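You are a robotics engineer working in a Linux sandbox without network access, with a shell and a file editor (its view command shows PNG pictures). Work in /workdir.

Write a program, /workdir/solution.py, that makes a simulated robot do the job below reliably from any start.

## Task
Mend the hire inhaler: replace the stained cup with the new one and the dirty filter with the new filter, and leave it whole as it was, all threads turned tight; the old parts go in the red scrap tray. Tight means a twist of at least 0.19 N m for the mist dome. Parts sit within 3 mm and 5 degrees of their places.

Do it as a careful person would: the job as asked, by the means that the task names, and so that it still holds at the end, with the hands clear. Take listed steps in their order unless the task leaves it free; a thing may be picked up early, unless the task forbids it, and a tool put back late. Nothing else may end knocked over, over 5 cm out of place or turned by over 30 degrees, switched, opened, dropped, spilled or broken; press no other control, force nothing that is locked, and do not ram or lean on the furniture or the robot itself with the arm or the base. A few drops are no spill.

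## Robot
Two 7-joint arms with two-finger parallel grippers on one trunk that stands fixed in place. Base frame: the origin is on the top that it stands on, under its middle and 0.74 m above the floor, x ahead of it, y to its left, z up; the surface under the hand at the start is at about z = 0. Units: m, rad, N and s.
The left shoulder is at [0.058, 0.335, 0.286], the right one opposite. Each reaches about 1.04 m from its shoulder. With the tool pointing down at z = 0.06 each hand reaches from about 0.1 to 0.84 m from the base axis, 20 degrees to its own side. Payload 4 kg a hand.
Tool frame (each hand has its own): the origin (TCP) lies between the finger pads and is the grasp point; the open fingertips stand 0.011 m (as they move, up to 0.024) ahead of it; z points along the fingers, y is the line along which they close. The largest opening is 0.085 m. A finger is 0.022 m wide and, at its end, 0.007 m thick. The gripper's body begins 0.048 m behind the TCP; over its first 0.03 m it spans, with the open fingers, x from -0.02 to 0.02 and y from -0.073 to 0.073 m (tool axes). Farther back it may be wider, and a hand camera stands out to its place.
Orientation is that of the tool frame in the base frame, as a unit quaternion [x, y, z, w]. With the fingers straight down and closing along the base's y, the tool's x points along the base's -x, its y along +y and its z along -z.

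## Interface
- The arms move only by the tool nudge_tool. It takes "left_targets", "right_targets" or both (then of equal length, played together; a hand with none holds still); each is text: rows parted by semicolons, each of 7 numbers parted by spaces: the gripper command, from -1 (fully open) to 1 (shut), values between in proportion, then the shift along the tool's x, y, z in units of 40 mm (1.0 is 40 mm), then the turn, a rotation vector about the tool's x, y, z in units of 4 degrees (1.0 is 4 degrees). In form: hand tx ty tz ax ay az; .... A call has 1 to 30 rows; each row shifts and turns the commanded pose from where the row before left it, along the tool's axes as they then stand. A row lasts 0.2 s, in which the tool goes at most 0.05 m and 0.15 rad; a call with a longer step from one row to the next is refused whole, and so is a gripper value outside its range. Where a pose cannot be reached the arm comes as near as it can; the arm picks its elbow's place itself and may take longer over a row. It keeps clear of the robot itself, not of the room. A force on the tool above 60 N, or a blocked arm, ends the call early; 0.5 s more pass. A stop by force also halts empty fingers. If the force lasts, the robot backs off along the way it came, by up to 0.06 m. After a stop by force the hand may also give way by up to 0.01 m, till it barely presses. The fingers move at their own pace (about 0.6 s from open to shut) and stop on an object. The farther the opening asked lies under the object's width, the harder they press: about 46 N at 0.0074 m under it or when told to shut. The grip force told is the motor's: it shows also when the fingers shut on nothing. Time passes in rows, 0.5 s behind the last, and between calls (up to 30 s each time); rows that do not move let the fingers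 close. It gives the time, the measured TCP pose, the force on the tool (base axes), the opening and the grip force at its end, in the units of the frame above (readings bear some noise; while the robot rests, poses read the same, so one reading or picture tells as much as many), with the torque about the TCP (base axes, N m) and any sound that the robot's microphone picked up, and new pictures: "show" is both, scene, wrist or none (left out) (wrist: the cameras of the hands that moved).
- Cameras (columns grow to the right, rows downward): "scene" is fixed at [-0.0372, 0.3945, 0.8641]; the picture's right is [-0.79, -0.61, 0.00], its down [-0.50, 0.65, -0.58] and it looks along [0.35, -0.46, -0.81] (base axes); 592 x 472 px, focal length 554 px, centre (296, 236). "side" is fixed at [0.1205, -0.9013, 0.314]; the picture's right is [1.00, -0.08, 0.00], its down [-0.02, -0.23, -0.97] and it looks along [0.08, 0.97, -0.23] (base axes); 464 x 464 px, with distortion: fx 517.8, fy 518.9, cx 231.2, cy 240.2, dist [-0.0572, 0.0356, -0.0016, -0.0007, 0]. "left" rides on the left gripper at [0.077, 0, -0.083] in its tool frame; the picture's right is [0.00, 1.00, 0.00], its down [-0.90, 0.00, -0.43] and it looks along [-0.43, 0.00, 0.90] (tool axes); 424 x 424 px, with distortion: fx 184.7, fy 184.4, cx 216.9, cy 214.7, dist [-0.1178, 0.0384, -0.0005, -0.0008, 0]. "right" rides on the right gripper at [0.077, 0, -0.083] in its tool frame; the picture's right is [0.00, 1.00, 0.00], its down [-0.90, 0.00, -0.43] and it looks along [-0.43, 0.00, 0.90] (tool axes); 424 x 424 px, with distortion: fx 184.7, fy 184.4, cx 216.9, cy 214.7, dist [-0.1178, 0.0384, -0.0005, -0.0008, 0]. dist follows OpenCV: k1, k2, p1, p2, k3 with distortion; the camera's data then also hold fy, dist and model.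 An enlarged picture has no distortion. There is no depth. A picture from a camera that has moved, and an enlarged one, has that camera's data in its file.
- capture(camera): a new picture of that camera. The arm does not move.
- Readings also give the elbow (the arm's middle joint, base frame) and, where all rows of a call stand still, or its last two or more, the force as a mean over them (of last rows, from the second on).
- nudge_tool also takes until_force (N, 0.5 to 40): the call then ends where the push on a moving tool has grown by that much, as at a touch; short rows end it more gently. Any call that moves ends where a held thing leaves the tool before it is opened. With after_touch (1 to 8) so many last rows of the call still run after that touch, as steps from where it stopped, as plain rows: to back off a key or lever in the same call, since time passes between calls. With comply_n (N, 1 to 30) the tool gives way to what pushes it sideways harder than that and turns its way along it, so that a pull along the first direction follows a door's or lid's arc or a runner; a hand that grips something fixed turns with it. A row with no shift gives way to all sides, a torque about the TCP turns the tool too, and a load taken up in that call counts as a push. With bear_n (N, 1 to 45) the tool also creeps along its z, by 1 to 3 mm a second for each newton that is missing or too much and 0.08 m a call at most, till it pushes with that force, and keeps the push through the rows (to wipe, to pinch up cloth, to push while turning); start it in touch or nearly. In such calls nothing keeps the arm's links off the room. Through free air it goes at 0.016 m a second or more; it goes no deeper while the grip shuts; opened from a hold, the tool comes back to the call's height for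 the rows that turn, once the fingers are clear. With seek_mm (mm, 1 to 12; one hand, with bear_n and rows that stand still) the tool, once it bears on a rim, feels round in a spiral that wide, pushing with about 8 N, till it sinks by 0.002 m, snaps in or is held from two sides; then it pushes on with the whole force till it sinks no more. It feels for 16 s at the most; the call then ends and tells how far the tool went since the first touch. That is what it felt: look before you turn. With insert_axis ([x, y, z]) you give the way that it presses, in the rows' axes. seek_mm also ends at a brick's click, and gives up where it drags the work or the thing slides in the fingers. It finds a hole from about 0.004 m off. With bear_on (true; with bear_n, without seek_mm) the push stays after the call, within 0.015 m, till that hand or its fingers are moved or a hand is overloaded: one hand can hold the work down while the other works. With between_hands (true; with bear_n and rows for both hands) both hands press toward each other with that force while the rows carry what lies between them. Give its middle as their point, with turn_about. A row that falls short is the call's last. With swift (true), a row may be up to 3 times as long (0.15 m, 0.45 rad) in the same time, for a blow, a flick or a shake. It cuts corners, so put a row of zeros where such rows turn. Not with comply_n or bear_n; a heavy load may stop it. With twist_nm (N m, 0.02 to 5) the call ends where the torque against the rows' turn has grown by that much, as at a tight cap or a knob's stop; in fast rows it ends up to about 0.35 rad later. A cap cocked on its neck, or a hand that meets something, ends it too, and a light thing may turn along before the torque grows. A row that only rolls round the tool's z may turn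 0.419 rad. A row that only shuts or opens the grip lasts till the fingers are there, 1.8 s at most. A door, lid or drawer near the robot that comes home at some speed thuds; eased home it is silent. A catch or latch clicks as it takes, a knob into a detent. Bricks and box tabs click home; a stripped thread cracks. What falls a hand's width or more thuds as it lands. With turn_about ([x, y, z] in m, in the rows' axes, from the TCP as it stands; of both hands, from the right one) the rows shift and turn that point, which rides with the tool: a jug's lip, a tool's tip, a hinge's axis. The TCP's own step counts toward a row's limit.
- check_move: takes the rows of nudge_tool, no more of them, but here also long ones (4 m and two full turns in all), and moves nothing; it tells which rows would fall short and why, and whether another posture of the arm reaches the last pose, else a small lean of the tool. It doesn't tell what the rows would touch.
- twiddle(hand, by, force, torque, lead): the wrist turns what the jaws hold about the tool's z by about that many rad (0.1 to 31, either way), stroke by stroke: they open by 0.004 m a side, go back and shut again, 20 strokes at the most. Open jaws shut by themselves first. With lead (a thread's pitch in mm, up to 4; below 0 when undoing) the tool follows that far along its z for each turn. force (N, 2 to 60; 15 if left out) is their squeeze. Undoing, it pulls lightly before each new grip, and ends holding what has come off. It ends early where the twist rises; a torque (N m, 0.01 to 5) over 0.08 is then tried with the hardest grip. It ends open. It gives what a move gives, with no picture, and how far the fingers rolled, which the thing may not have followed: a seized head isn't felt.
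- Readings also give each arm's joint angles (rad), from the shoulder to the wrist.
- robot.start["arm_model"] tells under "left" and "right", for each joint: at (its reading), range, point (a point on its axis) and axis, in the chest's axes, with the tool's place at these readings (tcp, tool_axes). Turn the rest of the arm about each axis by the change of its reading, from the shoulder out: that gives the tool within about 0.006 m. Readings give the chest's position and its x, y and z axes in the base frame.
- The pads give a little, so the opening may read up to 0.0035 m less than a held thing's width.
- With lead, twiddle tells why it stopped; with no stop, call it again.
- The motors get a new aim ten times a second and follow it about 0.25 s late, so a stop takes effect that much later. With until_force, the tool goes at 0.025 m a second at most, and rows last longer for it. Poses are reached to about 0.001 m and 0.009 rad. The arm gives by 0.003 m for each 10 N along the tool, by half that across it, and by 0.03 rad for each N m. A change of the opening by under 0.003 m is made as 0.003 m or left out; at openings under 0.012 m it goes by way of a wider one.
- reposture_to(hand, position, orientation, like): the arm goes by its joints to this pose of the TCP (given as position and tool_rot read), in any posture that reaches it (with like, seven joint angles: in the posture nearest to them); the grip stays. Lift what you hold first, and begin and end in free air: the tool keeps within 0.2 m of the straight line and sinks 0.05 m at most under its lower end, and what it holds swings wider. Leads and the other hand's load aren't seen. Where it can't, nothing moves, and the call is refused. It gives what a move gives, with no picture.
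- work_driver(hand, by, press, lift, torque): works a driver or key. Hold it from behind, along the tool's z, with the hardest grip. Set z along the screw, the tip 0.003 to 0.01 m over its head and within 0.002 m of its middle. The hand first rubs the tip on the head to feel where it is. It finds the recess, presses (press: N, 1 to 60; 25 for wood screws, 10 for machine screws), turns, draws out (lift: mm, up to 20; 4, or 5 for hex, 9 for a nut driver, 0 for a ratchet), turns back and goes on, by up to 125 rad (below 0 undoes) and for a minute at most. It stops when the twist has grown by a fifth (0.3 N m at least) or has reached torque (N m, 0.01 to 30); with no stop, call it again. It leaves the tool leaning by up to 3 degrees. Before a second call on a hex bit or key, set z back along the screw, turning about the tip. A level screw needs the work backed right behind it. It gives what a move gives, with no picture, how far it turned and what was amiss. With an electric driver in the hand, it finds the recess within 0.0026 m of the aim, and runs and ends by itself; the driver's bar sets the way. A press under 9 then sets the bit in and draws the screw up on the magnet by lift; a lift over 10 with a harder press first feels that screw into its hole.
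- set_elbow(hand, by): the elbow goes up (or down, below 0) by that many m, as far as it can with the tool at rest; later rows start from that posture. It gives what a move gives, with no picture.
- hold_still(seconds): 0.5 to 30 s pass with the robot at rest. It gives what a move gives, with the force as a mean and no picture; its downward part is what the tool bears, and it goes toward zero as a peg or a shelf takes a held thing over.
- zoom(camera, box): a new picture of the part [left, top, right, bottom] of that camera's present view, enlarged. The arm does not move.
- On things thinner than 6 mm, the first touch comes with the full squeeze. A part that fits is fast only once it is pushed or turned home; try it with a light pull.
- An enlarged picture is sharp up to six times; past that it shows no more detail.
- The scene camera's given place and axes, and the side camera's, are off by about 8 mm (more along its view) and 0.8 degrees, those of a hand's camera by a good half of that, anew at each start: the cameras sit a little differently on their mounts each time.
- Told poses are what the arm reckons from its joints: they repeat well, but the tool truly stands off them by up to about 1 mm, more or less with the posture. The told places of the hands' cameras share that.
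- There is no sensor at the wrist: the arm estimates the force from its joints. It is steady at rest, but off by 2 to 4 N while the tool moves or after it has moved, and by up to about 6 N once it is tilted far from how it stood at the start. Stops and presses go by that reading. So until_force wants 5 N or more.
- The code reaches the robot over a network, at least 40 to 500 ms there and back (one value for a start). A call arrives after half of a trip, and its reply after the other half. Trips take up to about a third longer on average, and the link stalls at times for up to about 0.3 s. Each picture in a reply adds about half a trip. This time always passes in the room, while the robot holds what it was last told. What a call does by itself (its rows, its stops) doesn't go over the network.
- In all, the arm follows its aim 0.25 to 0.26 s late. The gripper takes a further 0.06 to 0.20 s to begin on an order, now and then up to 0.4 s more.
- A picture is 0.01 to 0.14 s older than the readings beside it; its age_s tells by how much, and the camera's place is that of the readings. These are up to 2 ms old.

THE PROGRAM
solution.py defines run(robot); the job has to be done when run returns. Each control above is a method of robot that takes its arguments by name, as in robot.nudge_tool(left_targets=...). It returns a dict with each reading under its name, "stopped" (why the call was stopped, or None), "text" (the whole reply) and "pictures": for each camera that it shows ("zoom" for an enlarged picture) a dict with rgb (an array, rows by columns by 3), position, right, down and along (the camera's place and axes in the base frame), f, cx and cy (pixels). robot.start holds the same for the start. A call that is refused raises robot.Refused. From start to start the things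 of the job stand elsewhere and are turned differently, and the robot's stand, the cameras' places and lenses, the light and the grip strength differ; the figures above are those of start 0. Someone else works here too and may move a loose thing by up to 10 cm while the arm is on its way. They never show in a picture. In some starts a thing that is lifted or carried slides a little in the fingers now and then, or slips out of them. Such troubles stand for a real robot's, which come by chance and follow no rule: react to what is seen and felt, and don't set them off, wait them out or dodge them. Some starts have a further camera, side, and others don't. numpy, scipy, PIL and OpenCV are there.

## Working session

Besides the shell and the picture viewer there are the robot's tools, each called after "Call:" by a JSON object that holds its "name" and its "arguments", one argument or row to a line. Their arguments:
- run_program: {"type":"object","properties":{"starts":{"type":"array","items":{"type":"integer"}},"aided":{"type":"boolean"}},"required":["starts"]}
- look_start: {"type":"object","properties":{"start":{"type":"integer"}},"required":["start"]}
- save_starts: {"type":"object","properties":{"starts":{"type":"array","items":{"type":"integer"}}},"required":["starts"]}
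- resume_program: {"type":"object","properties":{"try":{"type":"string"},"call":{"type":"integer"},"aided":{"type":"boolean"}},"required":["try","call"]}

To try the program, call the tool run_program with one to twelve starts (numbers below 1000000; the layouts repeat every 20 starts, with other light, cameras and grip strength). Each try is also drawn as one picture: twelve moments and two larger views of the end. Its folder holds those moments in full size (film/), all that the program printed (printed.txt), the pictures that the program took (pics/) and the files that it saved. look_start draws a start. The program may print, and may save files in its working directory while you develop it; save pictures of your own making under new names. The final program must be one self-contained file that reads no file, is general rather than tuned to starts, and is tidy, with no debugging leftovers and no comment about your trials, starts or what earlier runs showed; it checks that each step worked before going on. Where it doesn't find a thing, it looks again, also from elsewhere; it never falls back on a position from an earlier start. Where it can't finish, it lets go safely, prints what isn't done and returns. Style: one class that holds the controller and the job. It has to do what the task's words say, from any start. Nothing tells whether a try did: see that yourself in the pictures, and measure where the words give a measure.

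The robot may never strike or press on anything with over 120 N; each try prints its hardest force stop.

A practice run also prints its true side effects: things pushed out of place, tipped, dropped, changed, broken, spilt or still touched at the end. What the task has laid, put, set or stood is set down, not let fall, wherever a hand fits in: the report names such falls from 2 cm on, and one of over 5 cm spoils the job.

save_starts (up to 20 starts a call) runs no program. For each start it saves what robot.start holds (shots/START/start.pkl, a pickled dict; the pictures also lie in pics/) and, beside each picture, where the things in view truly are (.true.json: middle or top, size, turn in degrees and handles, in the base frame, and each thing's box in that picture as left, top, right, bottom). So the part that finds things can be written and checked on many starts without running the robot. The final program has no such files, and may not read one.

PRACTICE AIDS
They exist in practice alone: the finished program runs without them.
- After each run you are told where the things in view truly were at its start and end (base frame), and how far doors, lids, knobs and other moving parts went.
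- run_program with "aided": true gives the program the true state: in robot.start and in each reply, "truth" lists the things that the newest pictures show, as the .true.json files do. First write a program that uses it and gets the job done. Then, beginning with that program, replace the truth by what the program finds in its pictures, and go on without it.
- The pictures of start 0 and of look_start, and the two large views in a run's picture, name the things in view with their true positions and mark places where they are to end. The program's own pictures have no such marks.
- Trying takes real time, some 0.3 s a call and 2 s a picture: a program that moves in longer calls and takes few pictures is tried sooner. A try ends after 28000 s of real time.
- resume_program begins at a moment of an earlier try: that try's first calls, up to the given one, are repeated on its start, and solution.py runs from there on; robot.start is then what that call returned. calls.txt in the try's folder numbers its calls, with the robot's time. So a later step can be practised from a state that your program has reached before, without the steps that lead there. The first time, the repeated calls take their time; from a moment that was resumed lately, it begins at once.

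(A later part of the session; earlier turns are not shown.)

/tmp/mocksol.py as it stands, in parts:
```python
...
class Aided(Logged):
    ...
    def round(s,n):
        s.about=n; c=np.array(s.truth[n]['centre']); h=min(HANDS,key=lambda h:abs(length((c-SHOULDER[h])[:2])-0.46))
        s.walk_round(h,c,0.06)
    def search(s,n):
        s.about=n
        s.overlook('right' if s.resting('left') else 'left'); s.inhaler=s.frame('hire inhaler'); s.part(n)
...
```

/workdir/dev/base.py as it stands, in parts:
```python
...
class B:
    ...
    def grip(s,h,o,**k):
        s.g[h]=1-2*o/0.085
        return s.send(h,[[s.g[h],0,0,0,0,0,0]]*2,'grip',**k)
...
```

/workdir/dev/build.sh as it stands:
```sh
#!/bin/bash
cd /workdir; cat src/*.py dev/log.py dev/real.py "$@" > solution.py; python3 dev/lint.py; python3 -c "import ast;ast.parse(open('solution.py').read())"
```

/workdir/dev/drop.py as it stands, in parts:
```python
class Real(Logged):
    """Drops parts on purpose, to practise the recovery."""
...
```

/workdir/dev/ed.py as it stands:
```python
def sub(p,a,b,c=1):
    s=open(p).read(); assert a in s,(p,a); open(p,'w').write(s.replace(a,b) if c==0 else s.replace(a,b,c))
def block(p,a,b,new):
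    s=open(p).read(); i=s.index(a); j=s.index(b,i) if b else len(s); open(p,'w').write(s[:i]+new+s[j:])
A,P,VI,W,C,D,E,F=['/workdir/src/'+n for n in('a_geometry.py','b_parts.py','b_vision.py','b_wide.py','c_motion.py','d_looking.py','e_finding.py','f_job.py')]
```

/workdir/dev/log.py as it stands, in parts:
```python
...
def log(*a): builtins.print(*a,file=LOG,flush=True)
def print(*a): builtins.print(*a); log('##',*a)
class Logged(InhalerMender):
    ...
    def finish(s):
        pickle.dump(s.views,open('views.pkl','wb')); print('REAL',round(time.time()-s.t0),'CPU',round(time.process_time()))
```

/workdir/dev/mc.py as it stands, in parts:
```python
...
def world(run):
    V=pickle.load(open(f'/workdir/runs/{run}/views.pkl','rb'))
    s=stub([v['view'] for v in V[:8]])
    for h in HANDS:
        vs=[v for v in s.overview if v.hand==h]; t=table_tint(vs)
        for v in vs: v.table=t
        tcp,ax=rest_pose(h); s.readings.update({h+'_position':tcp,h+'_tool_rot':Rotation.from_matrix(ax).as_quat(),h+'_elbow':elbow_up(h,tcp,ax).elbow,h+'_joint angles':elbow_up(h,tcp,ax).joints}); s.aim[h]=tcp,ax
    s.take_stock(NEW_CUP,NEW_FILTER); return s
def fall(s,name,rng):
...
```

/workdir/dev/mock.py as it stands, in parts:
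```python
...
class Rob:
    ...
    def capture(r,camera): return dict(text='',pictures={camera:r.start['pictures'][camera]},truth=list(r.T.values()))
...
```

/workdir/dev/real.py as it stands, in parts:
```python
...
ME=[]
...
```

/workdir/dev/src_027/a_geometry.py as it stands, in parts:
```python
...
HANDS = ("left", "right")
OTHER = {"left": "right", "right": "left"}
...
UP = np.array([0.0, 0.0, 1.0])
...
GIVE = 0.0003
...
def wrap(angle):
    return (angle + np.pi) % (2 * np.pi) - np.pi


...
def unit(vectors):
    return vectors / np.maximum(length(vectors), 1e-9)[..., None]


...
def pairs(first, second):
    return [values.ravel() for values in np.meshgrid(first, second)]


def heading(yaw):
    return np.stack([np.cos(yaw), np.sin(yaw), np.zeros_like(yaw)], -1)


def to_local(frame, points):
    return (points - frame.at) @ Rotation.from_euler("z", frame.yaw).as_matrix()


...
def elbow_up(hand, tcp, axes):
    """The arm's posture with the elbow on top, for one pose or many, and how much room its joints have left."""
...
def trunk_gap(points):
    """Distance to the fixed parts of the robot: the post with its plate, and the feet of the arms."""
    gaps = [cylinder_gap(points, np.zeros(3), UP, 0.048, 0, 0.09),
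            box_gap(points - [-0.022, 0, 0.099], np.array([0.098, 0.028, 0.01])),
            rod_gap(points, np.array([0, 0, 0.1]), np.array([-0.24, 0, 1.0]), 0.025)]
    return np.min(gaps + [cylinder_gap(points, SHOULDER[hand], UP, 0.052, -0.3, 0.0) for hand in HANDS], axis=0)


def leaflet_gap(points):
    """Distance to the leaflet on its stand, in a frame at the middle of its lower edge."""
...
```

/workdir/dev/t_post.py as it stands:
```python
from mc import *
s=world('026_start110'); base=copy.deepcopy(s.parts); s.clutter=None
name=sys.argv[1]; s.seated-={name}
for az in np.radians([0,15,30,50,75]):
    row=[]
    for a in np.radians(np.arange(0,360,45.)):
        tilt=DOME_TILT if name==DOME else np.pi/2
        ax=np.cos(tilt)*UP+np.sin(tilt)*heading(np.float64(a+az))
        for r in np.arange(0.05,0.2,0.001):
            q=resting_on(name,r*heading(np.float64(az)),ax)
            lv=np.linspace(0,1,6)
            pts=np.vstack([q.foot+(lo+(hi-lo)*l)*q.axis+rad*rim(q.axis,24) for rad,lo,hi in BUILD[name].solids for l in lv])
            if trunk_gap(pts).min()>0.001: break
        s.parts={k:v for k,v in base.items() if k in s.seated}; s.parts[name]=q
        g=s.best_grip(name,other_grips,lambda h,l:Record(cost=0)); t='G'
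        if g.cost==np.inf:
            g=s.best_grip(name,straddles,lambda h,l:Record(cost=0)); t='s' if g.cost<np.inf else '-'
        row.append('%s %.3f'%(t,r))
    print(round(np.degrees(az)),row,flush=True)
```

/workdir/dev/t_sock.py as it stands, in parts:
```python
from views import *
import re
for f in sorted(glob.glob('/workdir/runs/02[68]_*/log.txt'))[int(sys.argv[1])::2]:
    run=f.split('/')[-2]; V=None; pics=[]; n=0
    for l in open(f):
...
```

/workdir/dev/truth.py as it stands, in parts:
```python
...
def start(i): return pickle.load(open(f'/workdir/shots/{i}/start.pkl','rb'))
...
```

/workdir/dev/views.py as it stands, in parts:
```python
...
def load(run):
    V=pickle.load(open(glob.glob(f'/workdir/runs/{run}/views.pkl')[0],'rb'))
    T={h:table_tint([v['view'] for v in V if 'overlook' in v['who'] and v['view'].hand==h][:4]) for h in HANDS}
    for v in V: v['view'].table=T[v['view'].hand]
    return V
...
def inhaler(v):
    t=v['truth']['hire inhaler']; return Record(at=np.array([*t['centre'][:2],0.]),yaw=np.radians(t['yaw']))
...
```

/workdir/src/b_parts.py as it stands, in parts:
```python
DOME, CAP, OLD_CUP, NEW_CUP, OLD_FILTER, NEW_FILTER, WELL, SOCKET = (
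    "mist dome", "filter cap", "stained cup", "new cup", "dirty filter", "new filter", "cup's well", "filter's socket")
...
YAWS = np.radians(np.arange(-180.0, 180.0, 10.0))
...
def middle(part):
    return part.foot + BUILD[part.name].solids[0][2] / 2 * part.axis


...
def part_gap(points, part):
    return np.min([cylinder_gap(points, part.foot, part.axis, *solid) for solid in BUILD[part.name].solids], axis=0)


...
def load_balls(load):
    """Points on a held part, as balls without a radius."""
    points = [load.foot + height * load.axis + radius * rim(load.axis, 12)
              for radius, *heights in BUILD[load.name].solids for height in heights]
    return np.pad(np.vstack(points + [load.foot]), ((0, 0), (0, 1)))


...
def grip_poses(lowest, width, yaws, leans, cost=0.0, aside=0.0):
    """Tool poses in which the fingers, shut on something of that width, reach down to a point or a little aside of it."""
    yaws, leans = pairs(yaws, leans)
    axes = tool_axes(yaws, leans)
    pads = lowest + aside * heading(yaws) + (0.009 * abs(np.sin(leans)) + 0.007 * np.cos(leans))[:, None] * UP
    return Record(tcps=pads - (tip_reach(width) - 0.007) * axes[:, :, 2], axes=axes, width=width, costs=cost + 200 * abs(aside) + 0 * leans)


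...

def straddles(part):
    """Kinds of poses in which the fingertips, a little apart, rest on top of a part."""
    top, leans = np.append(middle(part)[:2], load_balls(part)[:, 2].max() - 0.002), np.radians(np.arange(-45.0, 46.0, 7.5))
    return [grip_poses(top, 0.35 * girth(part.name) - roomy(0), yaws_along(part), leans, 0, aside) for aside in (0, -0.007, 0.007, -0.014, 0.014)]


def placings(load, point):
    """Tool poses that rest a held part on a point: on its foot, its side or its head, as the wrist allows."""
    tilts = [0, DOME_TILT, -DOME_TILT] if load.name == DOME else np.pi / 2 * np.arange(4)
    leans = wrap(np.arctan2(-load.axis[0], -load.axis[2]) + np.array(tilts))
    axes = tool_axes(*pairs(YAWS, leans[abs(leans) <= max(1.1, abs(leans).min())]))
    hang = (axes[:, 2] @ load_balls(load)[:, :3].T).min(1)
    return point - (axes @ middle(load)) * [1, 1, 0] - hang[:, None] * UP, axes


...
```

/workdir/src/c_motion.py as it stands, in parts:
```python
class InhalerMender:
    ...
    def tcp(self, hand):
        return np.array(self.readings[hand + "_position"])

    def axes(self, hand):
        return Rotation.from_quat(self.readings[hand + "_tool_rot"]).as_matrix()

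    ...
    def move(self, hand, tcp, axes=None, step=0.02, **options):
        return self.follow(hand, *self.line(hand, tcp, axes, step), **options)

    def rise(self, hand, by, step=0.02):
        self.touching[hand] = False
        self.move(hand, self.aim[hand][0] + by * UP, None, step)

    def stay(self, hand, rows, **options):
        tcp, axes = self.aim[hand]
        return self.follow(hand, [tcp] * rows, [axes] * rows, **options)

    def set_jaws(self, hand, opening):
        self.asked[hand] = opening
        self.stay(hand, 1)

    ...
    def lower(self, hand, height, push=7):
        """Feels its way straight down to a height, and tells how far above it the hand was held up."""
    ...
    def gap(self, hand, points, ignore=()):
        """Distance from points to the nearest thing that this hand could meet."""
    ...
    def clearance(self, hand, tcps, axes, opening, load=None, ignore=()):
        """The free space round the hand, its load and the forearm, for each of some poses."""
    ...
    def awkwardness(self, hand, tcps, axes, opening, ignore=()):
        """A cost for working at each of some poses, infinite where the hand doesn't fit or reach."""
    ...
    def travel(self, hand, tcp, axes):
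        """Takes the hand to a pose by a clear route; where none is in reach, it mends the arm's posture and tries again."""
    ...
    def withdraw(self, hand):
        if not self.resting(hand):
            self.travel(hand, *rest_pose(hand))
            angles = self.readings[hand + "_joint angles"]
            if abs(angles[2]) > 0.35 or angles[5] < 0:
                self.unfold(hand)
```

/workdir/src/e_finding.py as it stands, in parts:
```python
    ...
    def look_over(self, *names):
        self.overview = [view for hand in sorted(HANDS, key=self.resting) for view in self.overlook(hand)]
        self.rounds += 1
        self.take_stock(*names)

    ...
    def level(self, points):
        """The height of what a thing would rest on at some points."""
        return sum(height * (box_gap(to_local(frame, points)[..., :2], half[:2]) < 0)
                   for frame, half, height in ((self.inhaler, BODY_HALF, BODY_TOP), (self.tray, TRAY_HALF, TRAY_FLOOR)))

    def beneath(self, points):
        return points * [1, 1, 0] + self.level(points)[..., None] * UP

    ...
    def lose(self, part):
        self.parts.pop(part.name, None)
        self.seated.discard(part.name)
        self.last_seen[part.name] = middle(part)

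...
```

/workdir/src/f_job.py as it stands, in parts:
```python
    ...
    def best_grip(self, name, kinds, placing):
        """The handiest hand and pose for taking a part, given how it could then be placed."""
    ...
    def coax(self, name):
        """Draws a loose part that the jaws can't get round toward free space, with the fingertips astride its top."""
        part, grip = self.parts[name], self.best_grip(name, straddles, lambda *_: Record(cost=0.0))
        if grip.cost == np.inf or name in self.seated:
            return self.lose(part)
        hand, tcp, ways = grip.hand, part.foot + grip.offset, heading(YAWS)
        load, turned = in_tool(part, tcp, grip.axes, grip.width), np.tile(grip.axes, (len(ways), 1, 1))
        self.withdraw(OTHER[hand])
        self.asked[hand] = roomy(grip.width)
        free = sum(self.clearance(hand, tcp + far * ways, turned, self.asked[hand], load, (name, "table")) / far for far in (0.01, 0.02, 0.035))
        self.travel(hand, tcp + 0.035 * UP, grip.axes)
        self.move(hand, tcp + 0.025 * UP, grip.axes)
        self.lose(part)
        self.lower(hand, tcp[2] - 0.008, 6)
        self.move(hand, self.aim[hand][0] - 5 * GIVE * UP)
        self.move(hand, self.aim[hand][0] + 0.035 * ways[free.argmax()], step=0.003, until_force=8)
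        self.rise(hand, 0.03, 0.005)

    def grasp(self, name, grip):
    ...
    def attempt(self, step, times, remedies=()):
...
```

View /workdir/runs/028_start115/film/11_1192s.png

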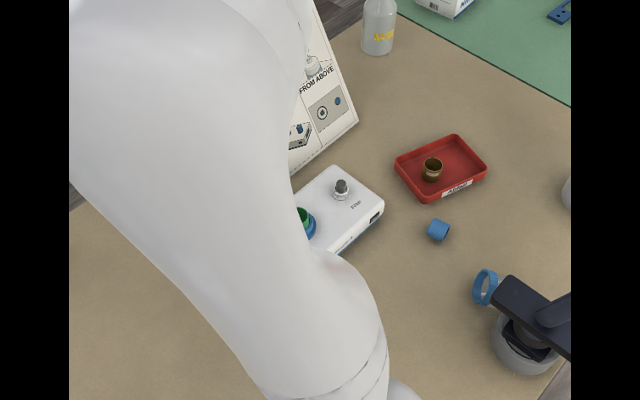

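```bash
cd /workdir && grep -c 'coax/lower t=' runs/*/log.txt | grep -v ':0'; echo; grep -c 'neither hand' runs/*/log.txt | grep -v ':0'; echo; for f in runs/02[4-8]*/log.txt; do grep -H '^## FOUND' $f | sed 's/.*runs\///; s/\/log.txt:## FOUND//; s/(array.*true/true/; s/None true/true/' ; done | awk '!s[$1 $2 $3]++' | python3 -c "
import sys,re,math
n=0;near=[]
for l in sys.stdin:
    m=re.search(r'true \(\[(.*?)\]',l)
    if not m: continue
    p=[float(x) for x in m.group(1).split(',')]; n+=1
    if math.hypot(p[0],p[1])<0.11: near.append(l.strip())
print(n); print('\n'.join(near))"; echo; grep -H -B1 'slipped out' runs/*/log.txt | grep -B1 'slipped' | grep -v -e '^--' -e slipped | grep -c 'left the tool'; grep -H 'left the tool' runs/*/log.txt | cut -c1-140 | head -40
```

```text
runs/026_start109/log.txt:1
runs/028_start103/log.txt:1
runs/028_start114/log.txt:1
runs/028_start115/log.txt:2

runs/024_start101/log.txt:5
runs/024_start103/log.txt:6
runs/024_start106/log.txt:3
runs/024_start107/log.txt:5
runs/024_start110/log.txt:6
runs/026_start104/log.txt:7
runs/026_start109/log.txt:1
runs/026_start110/log.txt:7
runs/028_start103/log.txt:1
runs/028_start114/log.txt:1
runs/028_start115/log.txt:8

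126
024_start100 new cup true ([0.006, 0.089, 0.018], 90)
024_start103 mist dome true ([0.097, 0.044, 0.029], 106)
024_start109 filter cap true ([0.101, -0.018, 0.016], 180)
024_start110 mist dome true ([0.107, -0.021, 0.029], 106)
025_start104 mist dome true ([0.08, 0.034, 0.03], 107)
026_start103 mist dome true ([0.092, 0.031, 0.029], 106)
026_start110 mist dome true ([0.088, 0.01, 0.029], 106)
028_start115 mist dome true ([0.082, -0.029, 0.029], 106)

12
runs/021_start43/log.txt:360 put_cap_on/insert/peer/travel t=551 r p=[ 0.2861 -0.0523  0.1563] y=47.9 l=-0.4 F=[-0.3, -0.2, 1.0] T=[-0.02, -
runs/022_start62/log.txt:128 take_dome_off/park/set_down/travel t=212 r p=[0.1175 0.1087 0.0767] y=80.2 l=0.0 F=[-2.7, -0.2, 1.1] T=[0.1, -0
runs/022_start62/log.txt:403 fit/insert/travel t=656 l p=[0.3022 0.0046 0.1234] y=-50.2 l=5.2 F=[-0.2, -0.2, 0.5] T=[0.02, -0.05, -0.02] o=0
runs/022_start64/log.txt:298 put_dome_on/insert/peer/travel t=413 r p=[0.1686 0.1213 0.1415] y=76.0 l=-0.3 F=[0.2, 2.6, -0.9] T=[-0.35, -0.0
runs/022_start66/log.txt:154 scrap/peer/travel t=248 l p=[ 0.3632 -0.0618  0.1534] y=-49.9 l=0.1 F=[1.9, -0.6, 0.6] T=[0.17, 0.27, 0.1] o=0.
runs/022_start78/log.txt:282 put_dome_on/insert/peer/travel t=388 r p=[0.2099 0.0713 0.1404] y=66.2 l=0.4 F=[-3.0, -0.6, -1.4] T=[0.15, -0.4
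runs/024_start104/log.txt:359 put_dome_on/take_for_seat/find/find/look_over/overlook/travel t=632 l p=[0.45   0.3423 0.2921] y=-12.8 l=-9.9 
runs/026_start100/log.txt:405 install/take_for_seat/stand_free/park/is_bare/peer/travel t=843 l p=[ 0.3956 -0.1939  0.1578] y=-21.5 l=-15.7 
runs/026_start103/log.txt:1256 let_go/park/is_bare/peer/travel t=2413 l p=[ 0.3889 -0.2406  0.0917] y=-0.1 l=-17.4 F=[2.3, 1.7, -2.5] T=[-0.
runs/026_start103/log.txt:1317 put_dome_on/take_for_seat/stand_free/park/is_bare/peer/travel t=2541 l p=[ 0.4582 -0.2402  0.1262] y=-175.5 l
runs/026_start104/log.txt:741 put_dome_on/take_for_seat/stand_free/park/is_bare/peer/travel t=1414 r p=[0.2153 0.2817 0.1531] y=67.5 l=-14.0
runs/028_start100/log.txt:594 install/insert/measure_seat/peer/travel t=1254 l p=[ 0.249  -0.021   0.1468] y=-57.4 l=-0.2 F=[-0.7, -0.8, 0.3
runs/028_start101/log.txt:536 install/take_for_seat/stand_free/grasp/travel t=1000 r p=[0.3066 0.1651 0.1403] y=92.3 l=-0.3 F=[-1.2, -4.1, 1
runs/028_start103/log.txt:574 install/insert/measure_seat/peer/travel t=1030 r p=[0.1119 0.012  0.1723] y=19.3 l=15.1 F=[0.8, -0.8, -0.6] T=
runs/028_start103/log.txt:676 install/insert/measure_seat/peer/travel t=1230 r p=[0.0798 0.1517 0.137 ] y=33.4 l=1.3 F=[0.7, -1.3, -0.1] T=[
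runs/028_start114/log.txt:496 put_dome_on/take_for_seat/stand_free/park/is_bare/peer/travel t=980 l p=[0.4219 0.2703 0.0954] y=-60.5 l=7.0 F
```

```bash
cd /workdir/dev && cat > mkresume.py <<'EOF'
from views import *
import base64,re
run,view=sys.argv[1],int(sys.argv[2]); first=sys.argv[3]
V=load(run); v=V[view]
cal=[np.array(eval(m))/1e3 for m in re.findall(r'CAL (\[.*?\])',open(f'/workdir/runs/{run}/log.txt').read())]
st=dict(parts=v['parts'],seated=v['seated'],inhaler=v['inhaler'],tray=v['tray'],mount_errors={first:cal[0],OTHER[first]:cal[1]})
open('/workdir/dev/resume.py','w').write(f'''

import base64
def run(robot):
    s=Real(robot); ME.append(s)
    try:
        if 'left' not in (robot.start.get('pictures') or {{}}) or 'right' not in robot.start['pictures']:
            robot.start['pictures']={{h:robot.capture(camera=h)['pictures'][h] for h in HANDS}}
        vars(s).update(pickle.loads(base64.b64decode({base64.b64encode(pickle.dumps(st))!r})))
        s.look_over()
        s.attempt(s.put_dome_on,4,(s.let_go,s.unload))
    except Exception: print(traceback.format_exc()[-400:]); log(traceback.format_exc())
    s.finish()
''')
EOF
export OMP_NUM_THREADS=1; python3 mkresume.py 028_start115 74 right
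python3 - <<'EOF'
from ed import *
sub(F,'''        self.move(hand, self.aim[hand][0] - 5 * GIVE * UP)
        self.move(hand, self.aim[hand][0] + 0.035 * ways[free.argmax()], step=0.003, until_force=8)
''','''        bearing_down = dict(bear_n=9, insert_axis=(-UP @ grip.axes).tolist())
        self.stay(hand, 4, **bearing_down)
        self.move(hand, self.aim[hand][0] + 0.035 * ways[free.argmax()], step=0.004, **bearing_down)
''')
EOF
cd ..; dev/build.sh dev/resume.py; grep -n 'coax' runs/028_start103/log.txt runs/028_start114/log.txt runs/026_start109/log.txt | cut -c1-220
```

```text
unused run
runs/028_start103/log.txt:300:326 put_dome_on/take_for_seat/stand_free/aim_at/coax/travel t=580 r p=[0.1039 0.0629 0.1228] y=73.0 l=7.7 F=[-0.2, -1.4, 0.0] T=[0.14, -0.15, -0.01] o=0.02 gf=0.1 q=[0.9, 0.7, -0.8, 1.8, 0.5
runs/028_start103/log.txt:301:327 put_dome_on/take_for_seat/stand_free/aim_at/coax t=580 r p=[0.1042 0.0623 0.1134] y=72.9 l=7.7 F=[0.0, -0.7, 0.8] T=[0.09, 0.11, -0.11] o=0.02 gf=0.0 q=[0.9, 0.7, -0.8, 1.8, 0.5, 1.0, -0
runs/028_start103/log.txt:302:328 put_dome_on/take_for_seat/stand_free/aim_at/coax/lower t=583 r p=[0.1045 0.062  0.0819] y=72.9 l=7.7 F=[-0.7, -1.9, 1.2] T=[0.24, 0.04, 0.12] o=0.02 gf=0.3 q=[1.0, 0.7, -0.7, 1.8, 0.5, 0
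runs/028_start103/log.txt:303:329 put_dome_on/take_for_seat/stand_free/aim_at/coax/lower/ease t=584 r p=[0.1049 0.0623 0.0825] y=72.8 l=7.7 F=[0.2, -1.1, 0.5] T=[0.3, 0.02, 0.1] o=0.02 gf=0.0 q=[1.0, 0.7, -0.7, 1.8, 0.5,
runs/028_start103/log.txt:304:330 put_dome_on/take_for_seat/stand_free/aim_at/coax t=585 r p=[0.1046 0.0622 0.082 ] y=73.0 l=7.8 F=[0.0, -2.1, 3.9] T=[0.24, 0.04, 0.11] o=0.02 gf=0.3 q=[1.0, 0.7, -0.7, 1.8, 0.5, 0.9, -0.
runs/028_start103/log.txt:305:331 put_dome_on/take_for_seat/stand_free/aim_at/coax t=588 r p=[0.0741 0.0796 0.0835] y=72.9 l=7.7 F=[0.7, -1.6, 4.7] T=[0.05, 0.11, -0.05] o=0.02 gf=0.3 q=[1.0, 0.8, -0.7, 1.8, 0.5, 1.0, -0
runs/028_start103/log.txt:306:332 put_dome_on/take_for_seat/stand_free/aim_at/coax/rise t=589 r p=[0.0752 0.0793 0.1114] y=72.9 l=7.5 F=[-0.6, -1.2, 0.7] T=[0.04, -0.19, 0.03] o=0.02 gf=0.0 q=[1.0, 0.7, -0.8, 1.8, 0.5, 1
runs/028_start114/log.txt:405:436 put_dome_on/take_for_seat/stand_free/aim_at/coax/withdraw/travel t=840 r p=[ 0.4191 -0.5498  0.3407] y=-31.2 l=0.1 F=[0.2, -2.0, -1.6] T=[0.41, -0.18, -0.04] o=0.0495 gf=0.1 q=[-0.4, 0.3
runs/028_start114/log.txt:406:438 put_dome_on/take_for_seat/stand_free/aim_at/coax/travel t=845 l p=[0.4694 0.1899 0.1224] y=-96.6 l=0.1 F=[0.0, 1.0, 1.0] T=[-0.11, 0.28, -0.03] o=0.0201 gf=0.0 q=[0.1, 0.6, -0.4, 1.8, 0.
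runs/028_start114/log.txt:407:439 put_dome_on/take_for_seat/stand_free/aim_at/coax t=846 l p=[0.4683 0.1904 0.1124] y=-96.6 l=-0.2 F=[0.4, 0.5, -0.5] T=[-0.02, 0.19, -0.05] o=0.0201 gf=0.1 q=[0.1, 0.6, -0.3, 1.8, 0.3, 0.
runs/028_start114/log.txt:408:440 put_dome_on/take_for_seat/stand_free/aim_at/coax/lower t=849 l p=[0.4697 0.1902 0.0831] y=-96.6 l=-0.2 F=[-1.2, 1.9, 0.4] T=[-0.25, 0.01, -0.03] o=0.0201 gf=0.0 q=[0.1, 0.6, -0.3, 1.9, 0
runs/028_start114/log.txt:409:441 put_dome_on/take_for_seat/stand_free/aim_at/coax t=850 l p=[0.4698 0.1902 0.0826] y=-96.5 l=-0.2 F=[-0.9, 2.4, 3.5] T=[-0.12, 0.02, -0.03] o=0.0201 gf=0.5 q=[0.1, 0.6, -0.3, 1.9, 0.3, 0.
runs/028_start114/log.txt:410:442 put_dome_on/take_for_seat/stand_free/aim_at/coax t=853 l p=[0.4367 0.2017 0.0811] y=-96.6 l=-0.2 F=[-1.3, 1.6, 0.7] T=[0.03, -0.17, -0.18] o=0.0201 gf=0.1 q=[0.1, 0.6, -0.3, 2.0, 0.3, 0.
runs/028_start114/log.txt:411:443 put_dome_on/take_for_seat/stand_free/aim_at/coax/rise t=855 l p=[0.4367 0.2021 0.1111] y=-96.6 l=-0.3 F=[-0.7, 1.1, -1.1] T=[-0.15, 0.09, -0.25] o=0.0201 gf=0.1 q=[0.1, 0.5, -0.4, 2.0, 0
runs/026_start109/log.txt:348:393 put_dome_on/take_for_seat/stand_free/aim_at/coax/travel t=638 r p=[ 0.1708 -0.065   0.1218] y=122.9 l=-0.2 F=[-0.9, -1.6, 0.9] T=[0.26, -0.26, 0.16] o=0.0195 gf=0.0 q=[0.4, 0.5, -1.0, 2.
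runs/026_start109/log.txt:349:394 put_dome_on/take_for_seat/stand_free/aim_at/coax t=639 r p=[ 0.1715 -0.0649  0.1118] y=122.9 l=-0.1 F=[-1.5, -1.6, 0.8] T=[0.24, -0.34, 0.15] o=0.0195 gf=0.0 q=[0.4, 0.5, -0.9, 2.3, 0.6,
runs/026_start109/log.txt:350:395 put_dome_on/take_for_seat/stand_free/aim_at/coax/lower t=641 r p=[ 0.1719 -0.0646  0.0792] y=122.8 l=-0.1 F=[-0.3, -0.5, 1.3] T=[0.07, -0.09, 0.19] o=0.0195 gf=0.0 q=[0.6, 0.5, -0.8, 2.3
runs/026_start109/log.txt:351:396 put_dome_on/take_for_seat/stand_free/aim_at/coax t=642 r p=[ 0.1721 -0.0641  0.0779] y=122.9 l=-0.1 F=[-0.6, -0.6, 1.2] T=[0.16, -0.07, 0.11] o=0.0195 gf=0.0 q=[0.6, 0.5, -0.8, 2.3, 0.8,
runs/026_start109/log.txt:352:397 put_dome_on/take_for_seat/stand_free/aim_at/coax t=645 r p=[ 0.1895 -0.0345  0.0775] y=122.9 l=-0.1 F=[-1.8, -2.6, -0.1] T=[0.39, -0.34, 0.04] o=0.0195 gf=0.1 q=[0.6, 0.6, -0.8, 2.2, 0.8
runs/026_start109/log.txt:353:398 put_dome_on/take_for_seat/stand_free/aim_at/coax/rise t=646 r p=[ 0.1897 -0.0349  0.1076] y=122.9 l=-0.1 F=[-1.4, -0.7, -1.6] T=[0.14, -0.17, -0.04] o=0.0195 gf=0.0 q=[0.5, 0.5, -0.9, 2.
```

Call:
{"name": "resume_program", "arguments": {
  "try": "028_start115",
  "call": 330,
  "aided": true
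}}

```text
start 115: the program ran to its end; ended at 836 s after 153 calls; force stops 0; side effects: none; picture: runs/029_start115/film.png
truly, at the start (base frame, m): new cup middle [0.324, 0.308, 0.019], turned -42.0 degrees; new filter middle [0.4, 0.206, 0.014], turned -85.0 degrees; mist dome middle [0.385, 0.108, 0.09], turned -91.0 degrees; mouthpiece middle [0.385, 0.108, 0.126], turned -91.0 degrees; filter cap middle [0.383, 0.003, 0.071], turned -91.0 degrees; stained cup middle [0.385, 0.108, 0.071], turned -91.0 degrees; red scrap tray top [0.301, -0.194, 0.004], turned -109.0 degrees; hire inhaler middle [0.379, 0.063, 0.037], turned -91.0 degrees; scrap tray middle [0.301, -0.194, 0.014], turned -109.0 degrees; leaflet middle [0.598, 0.019, 0.133], turned -90.0 degrees; sea salt spray box middle [0.673, 0.473, 0.075], turned -95.0 degrees; sea salt spray box middle [0.669, 0.558, 0.075], turned -88.0 degrees
truly, at the end (base frame, m): new cup middle [0.385, 0.109, 0.071], turned -62.0 degrees; new filter middle [0.4, 0.206, 0.014], turned -85.0 degrees; mist dome middle [0.072, -0.04, 0.029], turned 137.0 degrees; mouthpiece middle [0.043, -0.059, 0.019], turned 137.0 degrees; filter cap middle [0.219, -0.074, 0.017], turned -79.0 degrees; stained cup middle [0.306, -0.171, 0.023], turned -123.0 degrees; dirty filter middle [0.383, 0.003, 0.066], turned -91.0 degrees; red scrap tray top [0.301, -0.194, 0.004], turned -109.0 degrees; scrap tray middle [0.301, -0.194, 0.014], turned -109.0 degrees; hire inhaler middle [0.379, 0.063, 0.037], turned -91.0 degrees; wash bottle middle [0.641, -0.393, 0.105], turned -116.0 degrees; box of nitrile gloves middle [0.625, -0.717, 0.033], turned -87.0 degrees
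Trouble: neither hand could get at the mist dome.
Trouble: neither hand could get at the mist dome.
Trouble: neither hand could get at the mist dome.
Trouble: neither hand could get at the mist dome.
REAL 290 CPU 74
```

```bash
cd /workdir && grep -E 'coax|^## ' runs/029_start115/log.txt | cut -c1-20,55-420
```

```text
28 put_dome_on/take_avel t=601 r p=[ 0.1061 -0.0117  0.1239] y=36.3 l=30.3 F=[0.0, 0.1, -1.0] T=[-0.1, 0.19, -0.07] o=0.0201 gf=0.0 q=[0.7, 0.8, -0.7, 1.8, 0.1, 1.2, -0.8]  
29 put_dome_on/take_602 r p=[ 0.1066 -0.0113  0.1136] y=36.4 l=30.1 F=[1.4, -0.7, 0.3] T=[0.13, 0.12, 0.02] o=0.0201 gf=0.1 q=[0.7, 0.8, -0.7, 1.8, 0.2, 1.1, -0.8]  
30 put_dome_on/take_wer t=604 r p=[ 0.1063 -0.0107  0.0823] y=36.4 l=30.0 F=[1.6, -0.8, 3.3] T=[0.16, 0.14, -0.05] o=0.0201 gf=0.5 q=[0.7, 0.8, -0.7, 1.8, 0.2, 1.1, -0.9] {'until_force': 6} 
31 put_dome_on/take_wer/ease t=605 r p=[ 0.1063 -0.0108  0.0825] y=36.4 l=30.1 F=[1.2, -1.4, 0.3] T=[0.23, 0.16, -0.17] o=0.0201 gf=0.4 q=[0.7, 0.8, -0.7, 1.8, 0.2, 1.1, -0.9]  
32 put_dome_on/take_607 r p=[ 0.1087 -0.0091  0.0809] y=36.4 l=29.8 F=[2.9, 0.8, 8.4] T=[0.17, 0.11, -0.17] o=0.0205 gf=0.3 q=[0.7, 0.8, -0.7, 1.8, 0.2, 1.0, -0.8] {'bear_n': 9} 
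33 put_dome_on/take_609 r p=[ 0.1409 -0.0176  0.0575] y=36.4 l=29.9 F=[-2.2, -1.7, 0.2] T=[0.16, -0.29, -0.07] o=0.0201 gf=0.0 q=[0.7, 0.9, -0.7, 1.8, 0.2, 1.0, -0.8] {'bear_n': 9} 
34 put_dome_on/take_se t=611 r p=[ 0.1402 -0.0175  0.0876] y=36.5 l=29.8 F=[-2.4, -2.5, -2.1] T=[0.15, -0.1, -0.17] o=0.0201 gf=0.1 q=[0.7, 0.8, -0.7, 1.8, 0.2, 1.1, -0.8]  
## Trouble: neither 
## Trouble: neither 
## Trouble: neither 
## Trouble: neither 
## REAL 290 CPU 74
```

```bash
cd /workdir/dev && cp -r ../src src_029 && python3 - <<'EOF'
from ed import *
block(F,'    def coax(self, name):','    def grasp(self, name, grip):','''    def best_push(self, part):
        """The hand, pose and stroke with which shut fingers can push a loose part into the freest space on its level."""
        points, start, best = load_balls(part)[:, :3], self.beneath(middle(part)), Record(cost=np.inf)
        yaws, spans = pairs(YAWS, [0.025, 0.05, 0.08])
        shifts = spans[:, None] * heading(yaws)
        free = np.array([self.gap(HANDS[0], points + share * shifts[:, None], (part.name, "table", "other arm")).min(1)
                         for share in np.linspace(0, 1, 5)])
        costs = 600 * np.maximum(0.03 - free[-1], 0) + 2000 * (free[0] - free.min(0)) + 20 * spans
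        costs[self.level(start + 1.3 * shifts) != start[2]] = np.inf
        for cost, shift in zip(np.sort(costs), shifts[costs.argsort()]):
            back = (((points - start) @ unit(shift)).min() - 0.022) * unit(shift)
            kind = grip_poses(start + back + 0.004 * UP, 0.0, YAWS[::2], np.radians(np.arange(-60.0, 61.0, 15.0)))
            for hand in HANDS if cost < best.cost else ():
                total = cost + self.awkwardness(hand, kind.tcps, kind.axes, 0.0)
                for share in (0.33, 0.67, 1.0):
                    total += 0.3 * self.awkwardness(hand, kind.tcps + share * (shift - back), kind.axes, 0.0, (part.name,))
                if total.min() < best.cost:
                    best = Record(cost=total.min(), hand=hand, tcp=kind.tcps[total.argmin()], axes=kind.axes[total.argmin()],
                                  stroke=shift - back + ((points - start) @ unit(shift)).min() * unit(shift))
        return best

    def coax(self, name):
        """Pushes a loose part that the jaws can't get round into the open."""
        part = self.parts[name]
        push = self.best_push(part)
        if push.cost == np.inf or name in self.seated:
            return self.lose(part)
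        self.withdraw(OTHER[push.hand])
        self.set_jaws(push.hand, 0.0)
        self.travel(push.hand, push.tcp + 0.045 * UP, push.axes)
        self.lose(part)
        if self.lower(push.hand, push.tcp[2], 6) < 0.004:
            self.move(push.hand, push.tcp + push.stroke, step=0.004, until_force=8)
            self.move(push.hand, self.aim[push.hand][0] - 0.01 * unit(push.stroke))
        self.rise(push.hand, 0.045, 0.01)

''')
EOF
sed -i 's/g=s.best_grip(name,straddles,lambda h,l:Record(cost=0)); t=.s. if g.cost<np.inf else .-./g=s.best_grip(name,straddles,lambda h,l:Record(cost=0)); t="s" if g.cost<np.inf else "-"; t0=time.time(); p=s.best_push(q); t+="P%.0f(%.0fs,%.0f,%.2f)"%(p.cost,time.time()-t0,np.degrees(wrap(np.arctan2(p.stroke[1],p.stroke[0])-az)),length(p.stroke)) if p.cost<np.inf else "-"/' t_post.py
export OMP_NUM_THREADS=1; (python3 t_post.py "mist dome"; python3 t_post.py "new filter") > /tmp/p1 2>&1 & (python3 t_post.py "new cup") > /tmp/p2 2>&1; wait; cat /tmp/p1 /tmp/p2
```

```text
Still running in the background as job /tmp/bash_jobs.1000/bd07ccd8d8a2 (pid 8471).
```

```bash
cat /tmp/p1 /tmp/p2
```

```text
0 ['G 0.098', '-P26(7s,-90,0.05) 0.097', '-- 0.077', 'sP20(6s,100,0.05) 0.083', 'G 0.093', 'sP20(6s,-100,0.05) 0.083', '-- 0.077', '-P26(7s,90,0.05) 0.097']
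15 ['s- 0.098', 'G 0.097', '-- 0.077', 'sP28(7s,-95,0.10) 0.083', 'G 0.093', 'G 0.083', 's- 0.077', 'G 0.097']
30 ['G 0.097', 'G 0.097', '-- 0.077', 'sP76(17s,-120,0.10) 0.083', 'G 0.093', 'G 0.083', 'sP65(17s,140,0.05) 0.077', 'G 0.097']
50 ['G 0.098', 'G 0.097', '-P22(12s,-90,0.05) 0.077', 'sP15(11s,110,0.10) 0.083', 'G 0.093', 'G 0.083', 'sP12(9s,-50,0.05) 0.077', 'G 0.097']
75 ['G 0.098', 'G 0.097', '-P7(8s,-75,0.07) 0.077', 'G 0.083', 'G 0.093', 'G 0.083', 'sP13(11s,95,0.10) 0.077', 'G 0.097']
0 ['-- 0.063', '-- 0.065', '-- 0.058', '-- 0.065', '-- 0.063', '-- 0.065', '-- 0.058', '-- 0.065']
0 ['-- 0.068', '-- 0.075', '-- 0.067', '-- 0.075', '-- 0.068', '-- 0.075', '-- 0.067', '-- 0.075']
15 ['-- 0.068', 'G 0.075', '-- 0.067', '-- 0.075', '-- 0.068', 'G 0.075', '-- 0.067', '-- 0.075']
30 ['-- 0.068', 'G 0.075', '-- 0.067', 'G 0.075', '-- 0.068', 'G 0.075', '-- 0.067', 'G 0.075']
50 ['G 0.068', 'G 0.075', 'G 0.067', '-P7(9s,100,0.10) 0.075', 'G 0.068', 'G 0.075', 'G 0.067', '-P7(9s,100,0.10) 0.075']
75 ['G 0.068', 'G 0.075', 'G 0.067', 'G 0.075', 'G 0.068', 'G 0.075', 'G 0.067', 'G 0.075']
```

```bash
kill -- -$(cat /tmp/bash_jobs.1000/bd07ccd8d8a2/pid); cd /workdir/dev && python3 - <<'EOF'
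from ed import *
block(F,'    def best_push(self, part):','    def grasp(self, name, grip):','''    def best_push(self, part):
        """The hand, pose and stroke with which shut fingers can push a loose part into the freest space on its level."""
        points, spot, best = load_balls(part)[:, :3], self.beneath(middle(part)), Record(cost=np.inf)
        yaws, spans = pairs(YAWS, [0.025, 0.07])
        ways, ignore = heading(yaws), (part.name, "table", "other arm")
        free = np.array([self.gap(HANDS[0], points + share * spans[:, None, None] * ways[:, None], ignore).min(1) for share in np.linspace(0, 1, 5)])
        costs = 600 * np.maximum(0.03 - free[-1], 0) + 2000 * (free[0] - free.min(0)) + 20 * spans
        costs[(self.level(spot + 1.3 * spans[:, None] * ways) != spot[2]) | (free.min(0) < free[0] - 0.006)] = np.inf
        for index in costs.argsort():
            way, touch = ways[index], ((points - spot) @ ways[index]).min()
            for hand, run_up in zip(HANDS * 2, (0.022, 0.022, 0.06, 0.06)) if costs[index] < best.cost else ():
                hand = hand
                kind = grip_poses(spot + (touch - run_up) * way + 0.004 * UP, 0.0, YAWS[::2], np.radians(np.arange(-60.0, 61.0, 15.0)))
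                total, stroke = costs[index] + self.awkwardness(hand, kind.tcps, kind.axes, 0.0), (run_up + spans[index]) * way
                for tcps in np.linspace(kind.tcps, kind.tcps + stroke, 6)[1:]:
                    total[(self.clearance(hand, tcps, kind.axes, 0.0, None, ignore) < 0.002) | (elbow_up(hand, tcps, kind.axes).room < 0)] = np.inf
                if total.min() < best.cost:
                    best = Record(cost=total.min(), hand=hand, tcp=kind.tcps[total.argmin()], axes=kind.axes[total.argmin()], stroke=stroke)
        return best

    def coax(self, name):
        """Pushes a loose part that the jaws can't get round into the open."""
        part = self.parts[name]
        push = self.best_push(part)
        if push.cost == np.inf or name in self.seated:
            return self.lose(part)
        self.withdraw(OTHER[push.hand])
        self.set_jaws(push.hand, 0.0)
        self.travel(push.hand, push.tcp + 0.045 * UP, push.axes)
        self.lose(part)
        if self.lower(push.hand, push.tcp[2], 6) < 0.004:
            self.move(push.hand, push.tcp + push.stroke, step=0.004, until_force=8)
            self.move(push.hand, push.tcp)
        self.rise(push.hand, 0.045, 0.01)

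''')
EOF
export OMP_NUM_THREADS=1; (timeout 500 python3 t_post.py "mist dome") > /tmp/p1 2>&1 & (timeout 500 python3 t_post.py "new cup") > /tmp/p2 2>&1; wait; cat /tmp/p1 /tmp/p2
```

```text
0 ['G 0.098', '-P5(1s,-90,0.13) 0.097', '-P11(4s,-90,0.13) 0.077', 'sP4(1s,90,0.13) 0.083', 'G 0.093', 'sP4(1s,-90,0.13) 0.083', '-P11(4s,90,0.13) 0.077', '-P4(1s,100,0.13) 0.097']
15 ['sP9(2s,85,0.09) 0.098', 'G 0.097', '-P4(1s,65,0.13) 0.077', 'sP3(1s,75,0.13) 0.083', 'G 0.093', 'G 0.083', 'sP15(9s,-65,0.08) 0.077', 'G 0.097']
30 ['G 0.097', 'G 0.097', '-P7(3s,70,0.09) 0.077', 'sP3(3s,70,0.13) 0.083', 'G 0.093', 'G 0.083', 'sP13(8s,-60,0.05) 0.077', 'G 0.097']
50 ['G 0.098', 'G 0.097', '-P8(7s,70,0.09) 0.077', 'sP4(5s,60,0.13) 0.083', 'G 0.093', 'G 0.083', 'sP11(9s,-50,0.08) 0.077', 'G 0.097']
75 ['G 0.098', 'G 0.097', '-P4(5s,65,0.09) 0.077', 'G 0.083', 'G 0.093', 'G 0.083', 'sP5(6s,75,0.09) 0.077', 'G 0.097']
0 ['-P20(15s,80,0.08) 0.068', '-P15(13s,-70,0.08) 0.075', '-P30(14s,90,0.08) 0.067', '-P15(13s,70,0.05) 0.075', '-P20(14s,80,0.08) 0.068', '-P15(13s,-70,0.08) 0.075', '-P30(13s,-90,0.08) 0.067', '-P15(13s,70,0.05) 0.075']
15 ['-P22(14s,-85,0.08) 0.068', 'G 0.075', '-P26(14s,-85,0.08) 0.067', '-P15(13s,-65,0.08) 0.075', '-P22(14s,-85,0.08) 0.068', 'G 0.075', '-P26(13s,-85,0.08) 0.067', '-P15(13s,-65,0.08) 0.075']
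30 ['-P20(15s,-80,0.05) 0.068', 'G 0.075', '-P22(14s,-80,0.05) 0.067', 'G 0.075', '-P20(15s,-80,0.05) 0.068', 'G 0.075', '-P22(14s,-80,0.05) 0.067', 'G 0.075']
50 ['G 0.068', 'G 0.075', 'G 0.067', '-P7(10s,100,0.09) 0.075', 'G 0.068', 'G 0.075', 'G 0.067', '-P7(10s,100,0.09) 0.075']
75 ['G 0.068', 'G 0.075', 'G 0.067', 'G 0.075', 'G 0.068', 'G 0.075', 'G 0.067', 'G 0.075']
```

```bash
cd /workdir/dev && cat > mc3.py <<'EOF'
from mc import *
rng=np.random.default_rng(int(sys.argv[1])); T=collections.Counter()
for run in sys.argv[2:]:
    s=world(run); base=copy.deepcopy(s.parts)
    for name in (DOME,DOME,CAP,NEW_CUP,NEW_FILTER):
        for k in range(5):
            s.parts=copy.deepcopy(base); s.seated-={name}; s.parts[name],g=fall(s,name,rng); t=time.time()
            grip=s.best_grip(name,other_grips,lambda h,l:Record(cost=0))
            T[name,grip.cost<np.inf]+=1
            if grip.cost==np.inf:
                p=s.parts[name]; m=middle(p); st=s.best_grip(name,straddles,lambda h,l:Record(cost=0)); pu=s.best_push(p)
                print(run,name,m.round(3),'inh',to_local(s.inhaler,m)[:2].round(3),'ax',round(np.degrees(wrap(np.arctan2(p.axis[1],p.axis[0])-s.inhaler.yaw))),'trunk %.3f leaf %.3f'%(trunk_gap(m),leaflet_gap(to_local(s.leaflet,m))),'parts %.3f'%min(part_gap(m,q) for n,q in s.parts.items() if n!=name),'tray',s.level(m),'straddle %.0f push %.0f'%(st.cost,pu.cost),flush=True)
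print(T)
EOF
export OMP_NUM_THREADS=1; timeout 560 python3 mc3.py 1 028_start100 028_start101 028_start103 028_start104 028_start105 028_start108 > /tmp/p1 2>&1 & timeout 560 python3 mc3.py 2 028_start112 028_start113 028_start114 028_start115 028_start116 028_start117 > /tmp/p2 2>&1; wait; cat /tmp/p1 /tmp/p2
```

```text
028_start100 mist dome [0.2  0.03 0.03] inh [-0.04 -0.11] ax 15 trunk 0.137 leaf 0.209 parts 0.050 tray 0.0 straddle 0 push 3
028_start100 mist dome [0.27 0.15 0.03] inh [-0.14 -0.02] ax -61 trunk 0.226 leaf 0.145 parts 0.084 tray 0.0 straddle 1 push 3
028_start100 new filter [0.23 0.06 0.01] inh [-0.06 -0.08] ax 31 trunk 0.174 leaf 0.173 parts 0.075 tray 0.0 straddle 5 push 22
028_start104 mist dome [0.3  0.2  0.03] inh [-0.14  0.02] ax -86 trunk 0.225 leaf 0.128 parts 0.079 tray 0.0 straddle 1 push 5
028_start104 mist dome [ 0.15 -0.32  0.03] inh [ 0.35 -0.21] ax -146 trunk 0.040 leaf 0.381 parts 0.325 tray 0.0 straddle 3 push 4
028_start104 new filter [0.06 0.02 0.01] inh [ 0.   -0.24] ax 161 trunk 0.019 leaf 0.348 parts 0.233 tray 0.0 straddle inf push 4
028_start108 mist dome [0.14 0.38 0.03] inh [-0.3 -0.2] ax 155 trunk 0.047 leaf 0.299 parts 0.071 tray 0.0 straddle inf push 4
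Counter({('mist dome', np.True_): 55, ('filter cap', np.True_): 30, ('new cup', np.True_): 30, ('new filter', np.True_): 28, ('mist dome', False): 5, ('new filter', False): 2})
028_start114 mist dome [ 0.31 -0.14  0.03] inh [ 0.15 -0.01] ax -93 trunk 0.258 leaf 0.123 parts 0.080 tray 0.0 straddle 0 push 8
Counter({('mist dome', np.True_): 59, ('filter cap', np.True_): 30, ('new cup', np.True_): 30, ('new filter', np.True_): 30, ('mist dome', False): 1})
```

```bash
cd /workdir/dev && python3 - <<'EOF'
from ed import *
block(F,'    def best_push(self, part):','    def grasp(self, name, grip):','''    def escapes(self, part):
        """Shifts on its level that bring a loose part into freer space, with their costs, the best first."""
        yaws, spans = pairs(YAWS, [0.025, 0.07])
        shifts, spot = spans[:, None] * heading(yaws), middle(part)
        ways = np.linspace(0, shifts, 5)[:, :, None] + load_balls(part)[:, :3]
        free = self.gap(HANDS[0], ways, (part.name, "table", "other arm")).min(-1)
        pinch = free[0] - free.min(0)
        costs = 600 * np.maximum(0.03 - free[-1], 0) + 2000 * pinch + 20 * spans
        possible = (pinch < 0.006) & (self.level(spot + 1.3 * shifts) == self.level(spot))
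        return [(costs[index], shifts[index]) for index in costs.argsort() if possible[index]]

    def best_push(self, part):
        """The handiest hand, pose and stroke for pushing a loose part free with shut fingers."""
        spot, best = self.beneath(middle(part)), Record(cost=np.inf)
        for (cost, shift), run_up, hand in product(self.escapes(part), (0.022, 0.06), HANDS):
            if cost > best.cost:
                break
            behind = ((load_balls(part)[:, :3] - spot) @ unit(shift)).min() - run_up
            kind = grip_poses(spot + behind * unit(shift) + 0.004 * UP, 0.0, YAWS[::2], np.radians(np.arange(-60.0, 61.0, 15.0)))
            costs, stroke = cost + self.awkwardness(hand, kind.tcps, kind.axes, 0.0), shift + run_up * unit(shift)
            for tcps in np.linspace(kind.tcps, kind.tcps + stroke, 6)[1:]:
                free = self.clearance(hand, tcps, kind.axes, 0.0, None, (part.name, "other arm"))
                costs[(free < 0.002) | (elbow_up(hand, tcps, kind.axes).room < 0)] = np.inf
            if costs.min() < best.cost:
                best = Record(cost=costs.min(), hand=hand, tcp=kind.tcps[costs.argmin()], axes=kind.axes[costs.argmin()], stroke=stroke)
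        return best

    def coax(self, name):
        """Pushes a loose part that the jaws can't get round into the open."""
        part, push = self.parts[name], self.best_push(self.parts[name])
        if push.cost == np.inf or name in self.seated:
            return self.lose(part)
        self.withdraw(OTHER[push.hand])
        self.set_jaws(push.hand, 0.0)
        self.travel(push.hand, push.tcp + 0.045 * UP, push.axes)
        self.lose(part)
        if self.lower(push.hand, push.tcp[2], 6) < 0.004:
            self.move(push.hand, push.tcp + push.stroke, step=0.004, until_force=8)
            self.move(push.hand, push.tcp)
        self.rise(push.hand, 0.045, 0.01)

''')
import re
s=open(P).read(); i=s.index('def straddles'); j=s.index('def placings'); open(P,'w').write(s[:i]+s[j:])
sub(A,'import re\n','import re\nfrom itertools import product\n')
EOF
cd ..; dev/build.sh dev/resume.py
```

```text
unused run
```

Call:
{"name": "resume_program", "arguments": {
  "try": "028_start115",
  "call": 330,
  "aided": true
}}

```text
start 115: the program ran to its end; ended at 1000 s after 220 calls; force stops 0; side effects: none; picture: runs/030_start115/film.png
truly, at the start (base frame, m): new cup middle [0.324, 0.308, 0.019], turned -42.0 degrees; new filter middle [0.4, 0.206, 0.014], turned -85.0 degrees; mist dome middle [0.385, 0.108, 0.09], turned -91.0 degrees; mouthpiece middle [0.385, 0.108, 0.126], turned -91.0 degrees; filter cap middle [0.383, 0.003, 0.071], turned -91.0 degrees; stained cup middle [0.385, 0.108, 0.071], turned -91.0 degrees; red scrap tray top [0.301, -0.194, 0.004], turned -109.0 degrees; hire inhaler middle [0.379, 0.063, 0.037], turned -91.0 degrees; scrap tray middle [0.301, -0.194, 0.014], turned -109.0 degrees; leaflet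 middle [0.598, 0.019, 0.133], turned -90.0 degrees; sea salt spray box middle [0.673, 0.473, 0.075], turned -95.0 degrees; sea salt spray box middle [0.669, 0.558, 0.075], turned -88.0 degrees
truly, at the end (base frame, m): new cup middle [0.385, 0.109, 0.071], turned -62.0 degrees; new filter middle [0.4, 0.206, 0.014], turned -85.0 degrees; mist dome middle [0.385, 0.108, 0.09], turned -107.0 degrees; mouthpiece middle [0.385, 0.108, 0.126], turned -107.0 degrees; filter cap middle [0.219, -0.074, 0.017], turned -79.0 degrees; stained cup middle [0.306, -0.171, 0.023], turned -123.0 degrees; dirty filter middle [0.383, 0.003, 0.066], turned -91.0 degrees; red scrap tray top [0.301, -0.194, 0.004], turned -109.0 degrees; hire inhaler middle [0.379, 0.063, 0.037], turned -91.0 degrees; leaflet middle [0.598, 0.019, 0.133], turned -90.0 degrees; scrap tray middle [0.301, -0.194, 0.014], turned -109.0 degrees; wash bottle middle [0.641, -0.393, 0.105], turned -116.0 degrees; box of nitrile gloves middle [0.625, -0.717, 0.033], turned -87.0 degrees
Trouble: neither hand could get at the mist dome.
Trouble: neither hand could get at the mist dome.
The mist dome took a twist of 0.59 N m.
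REAL 477 CPU 102
```

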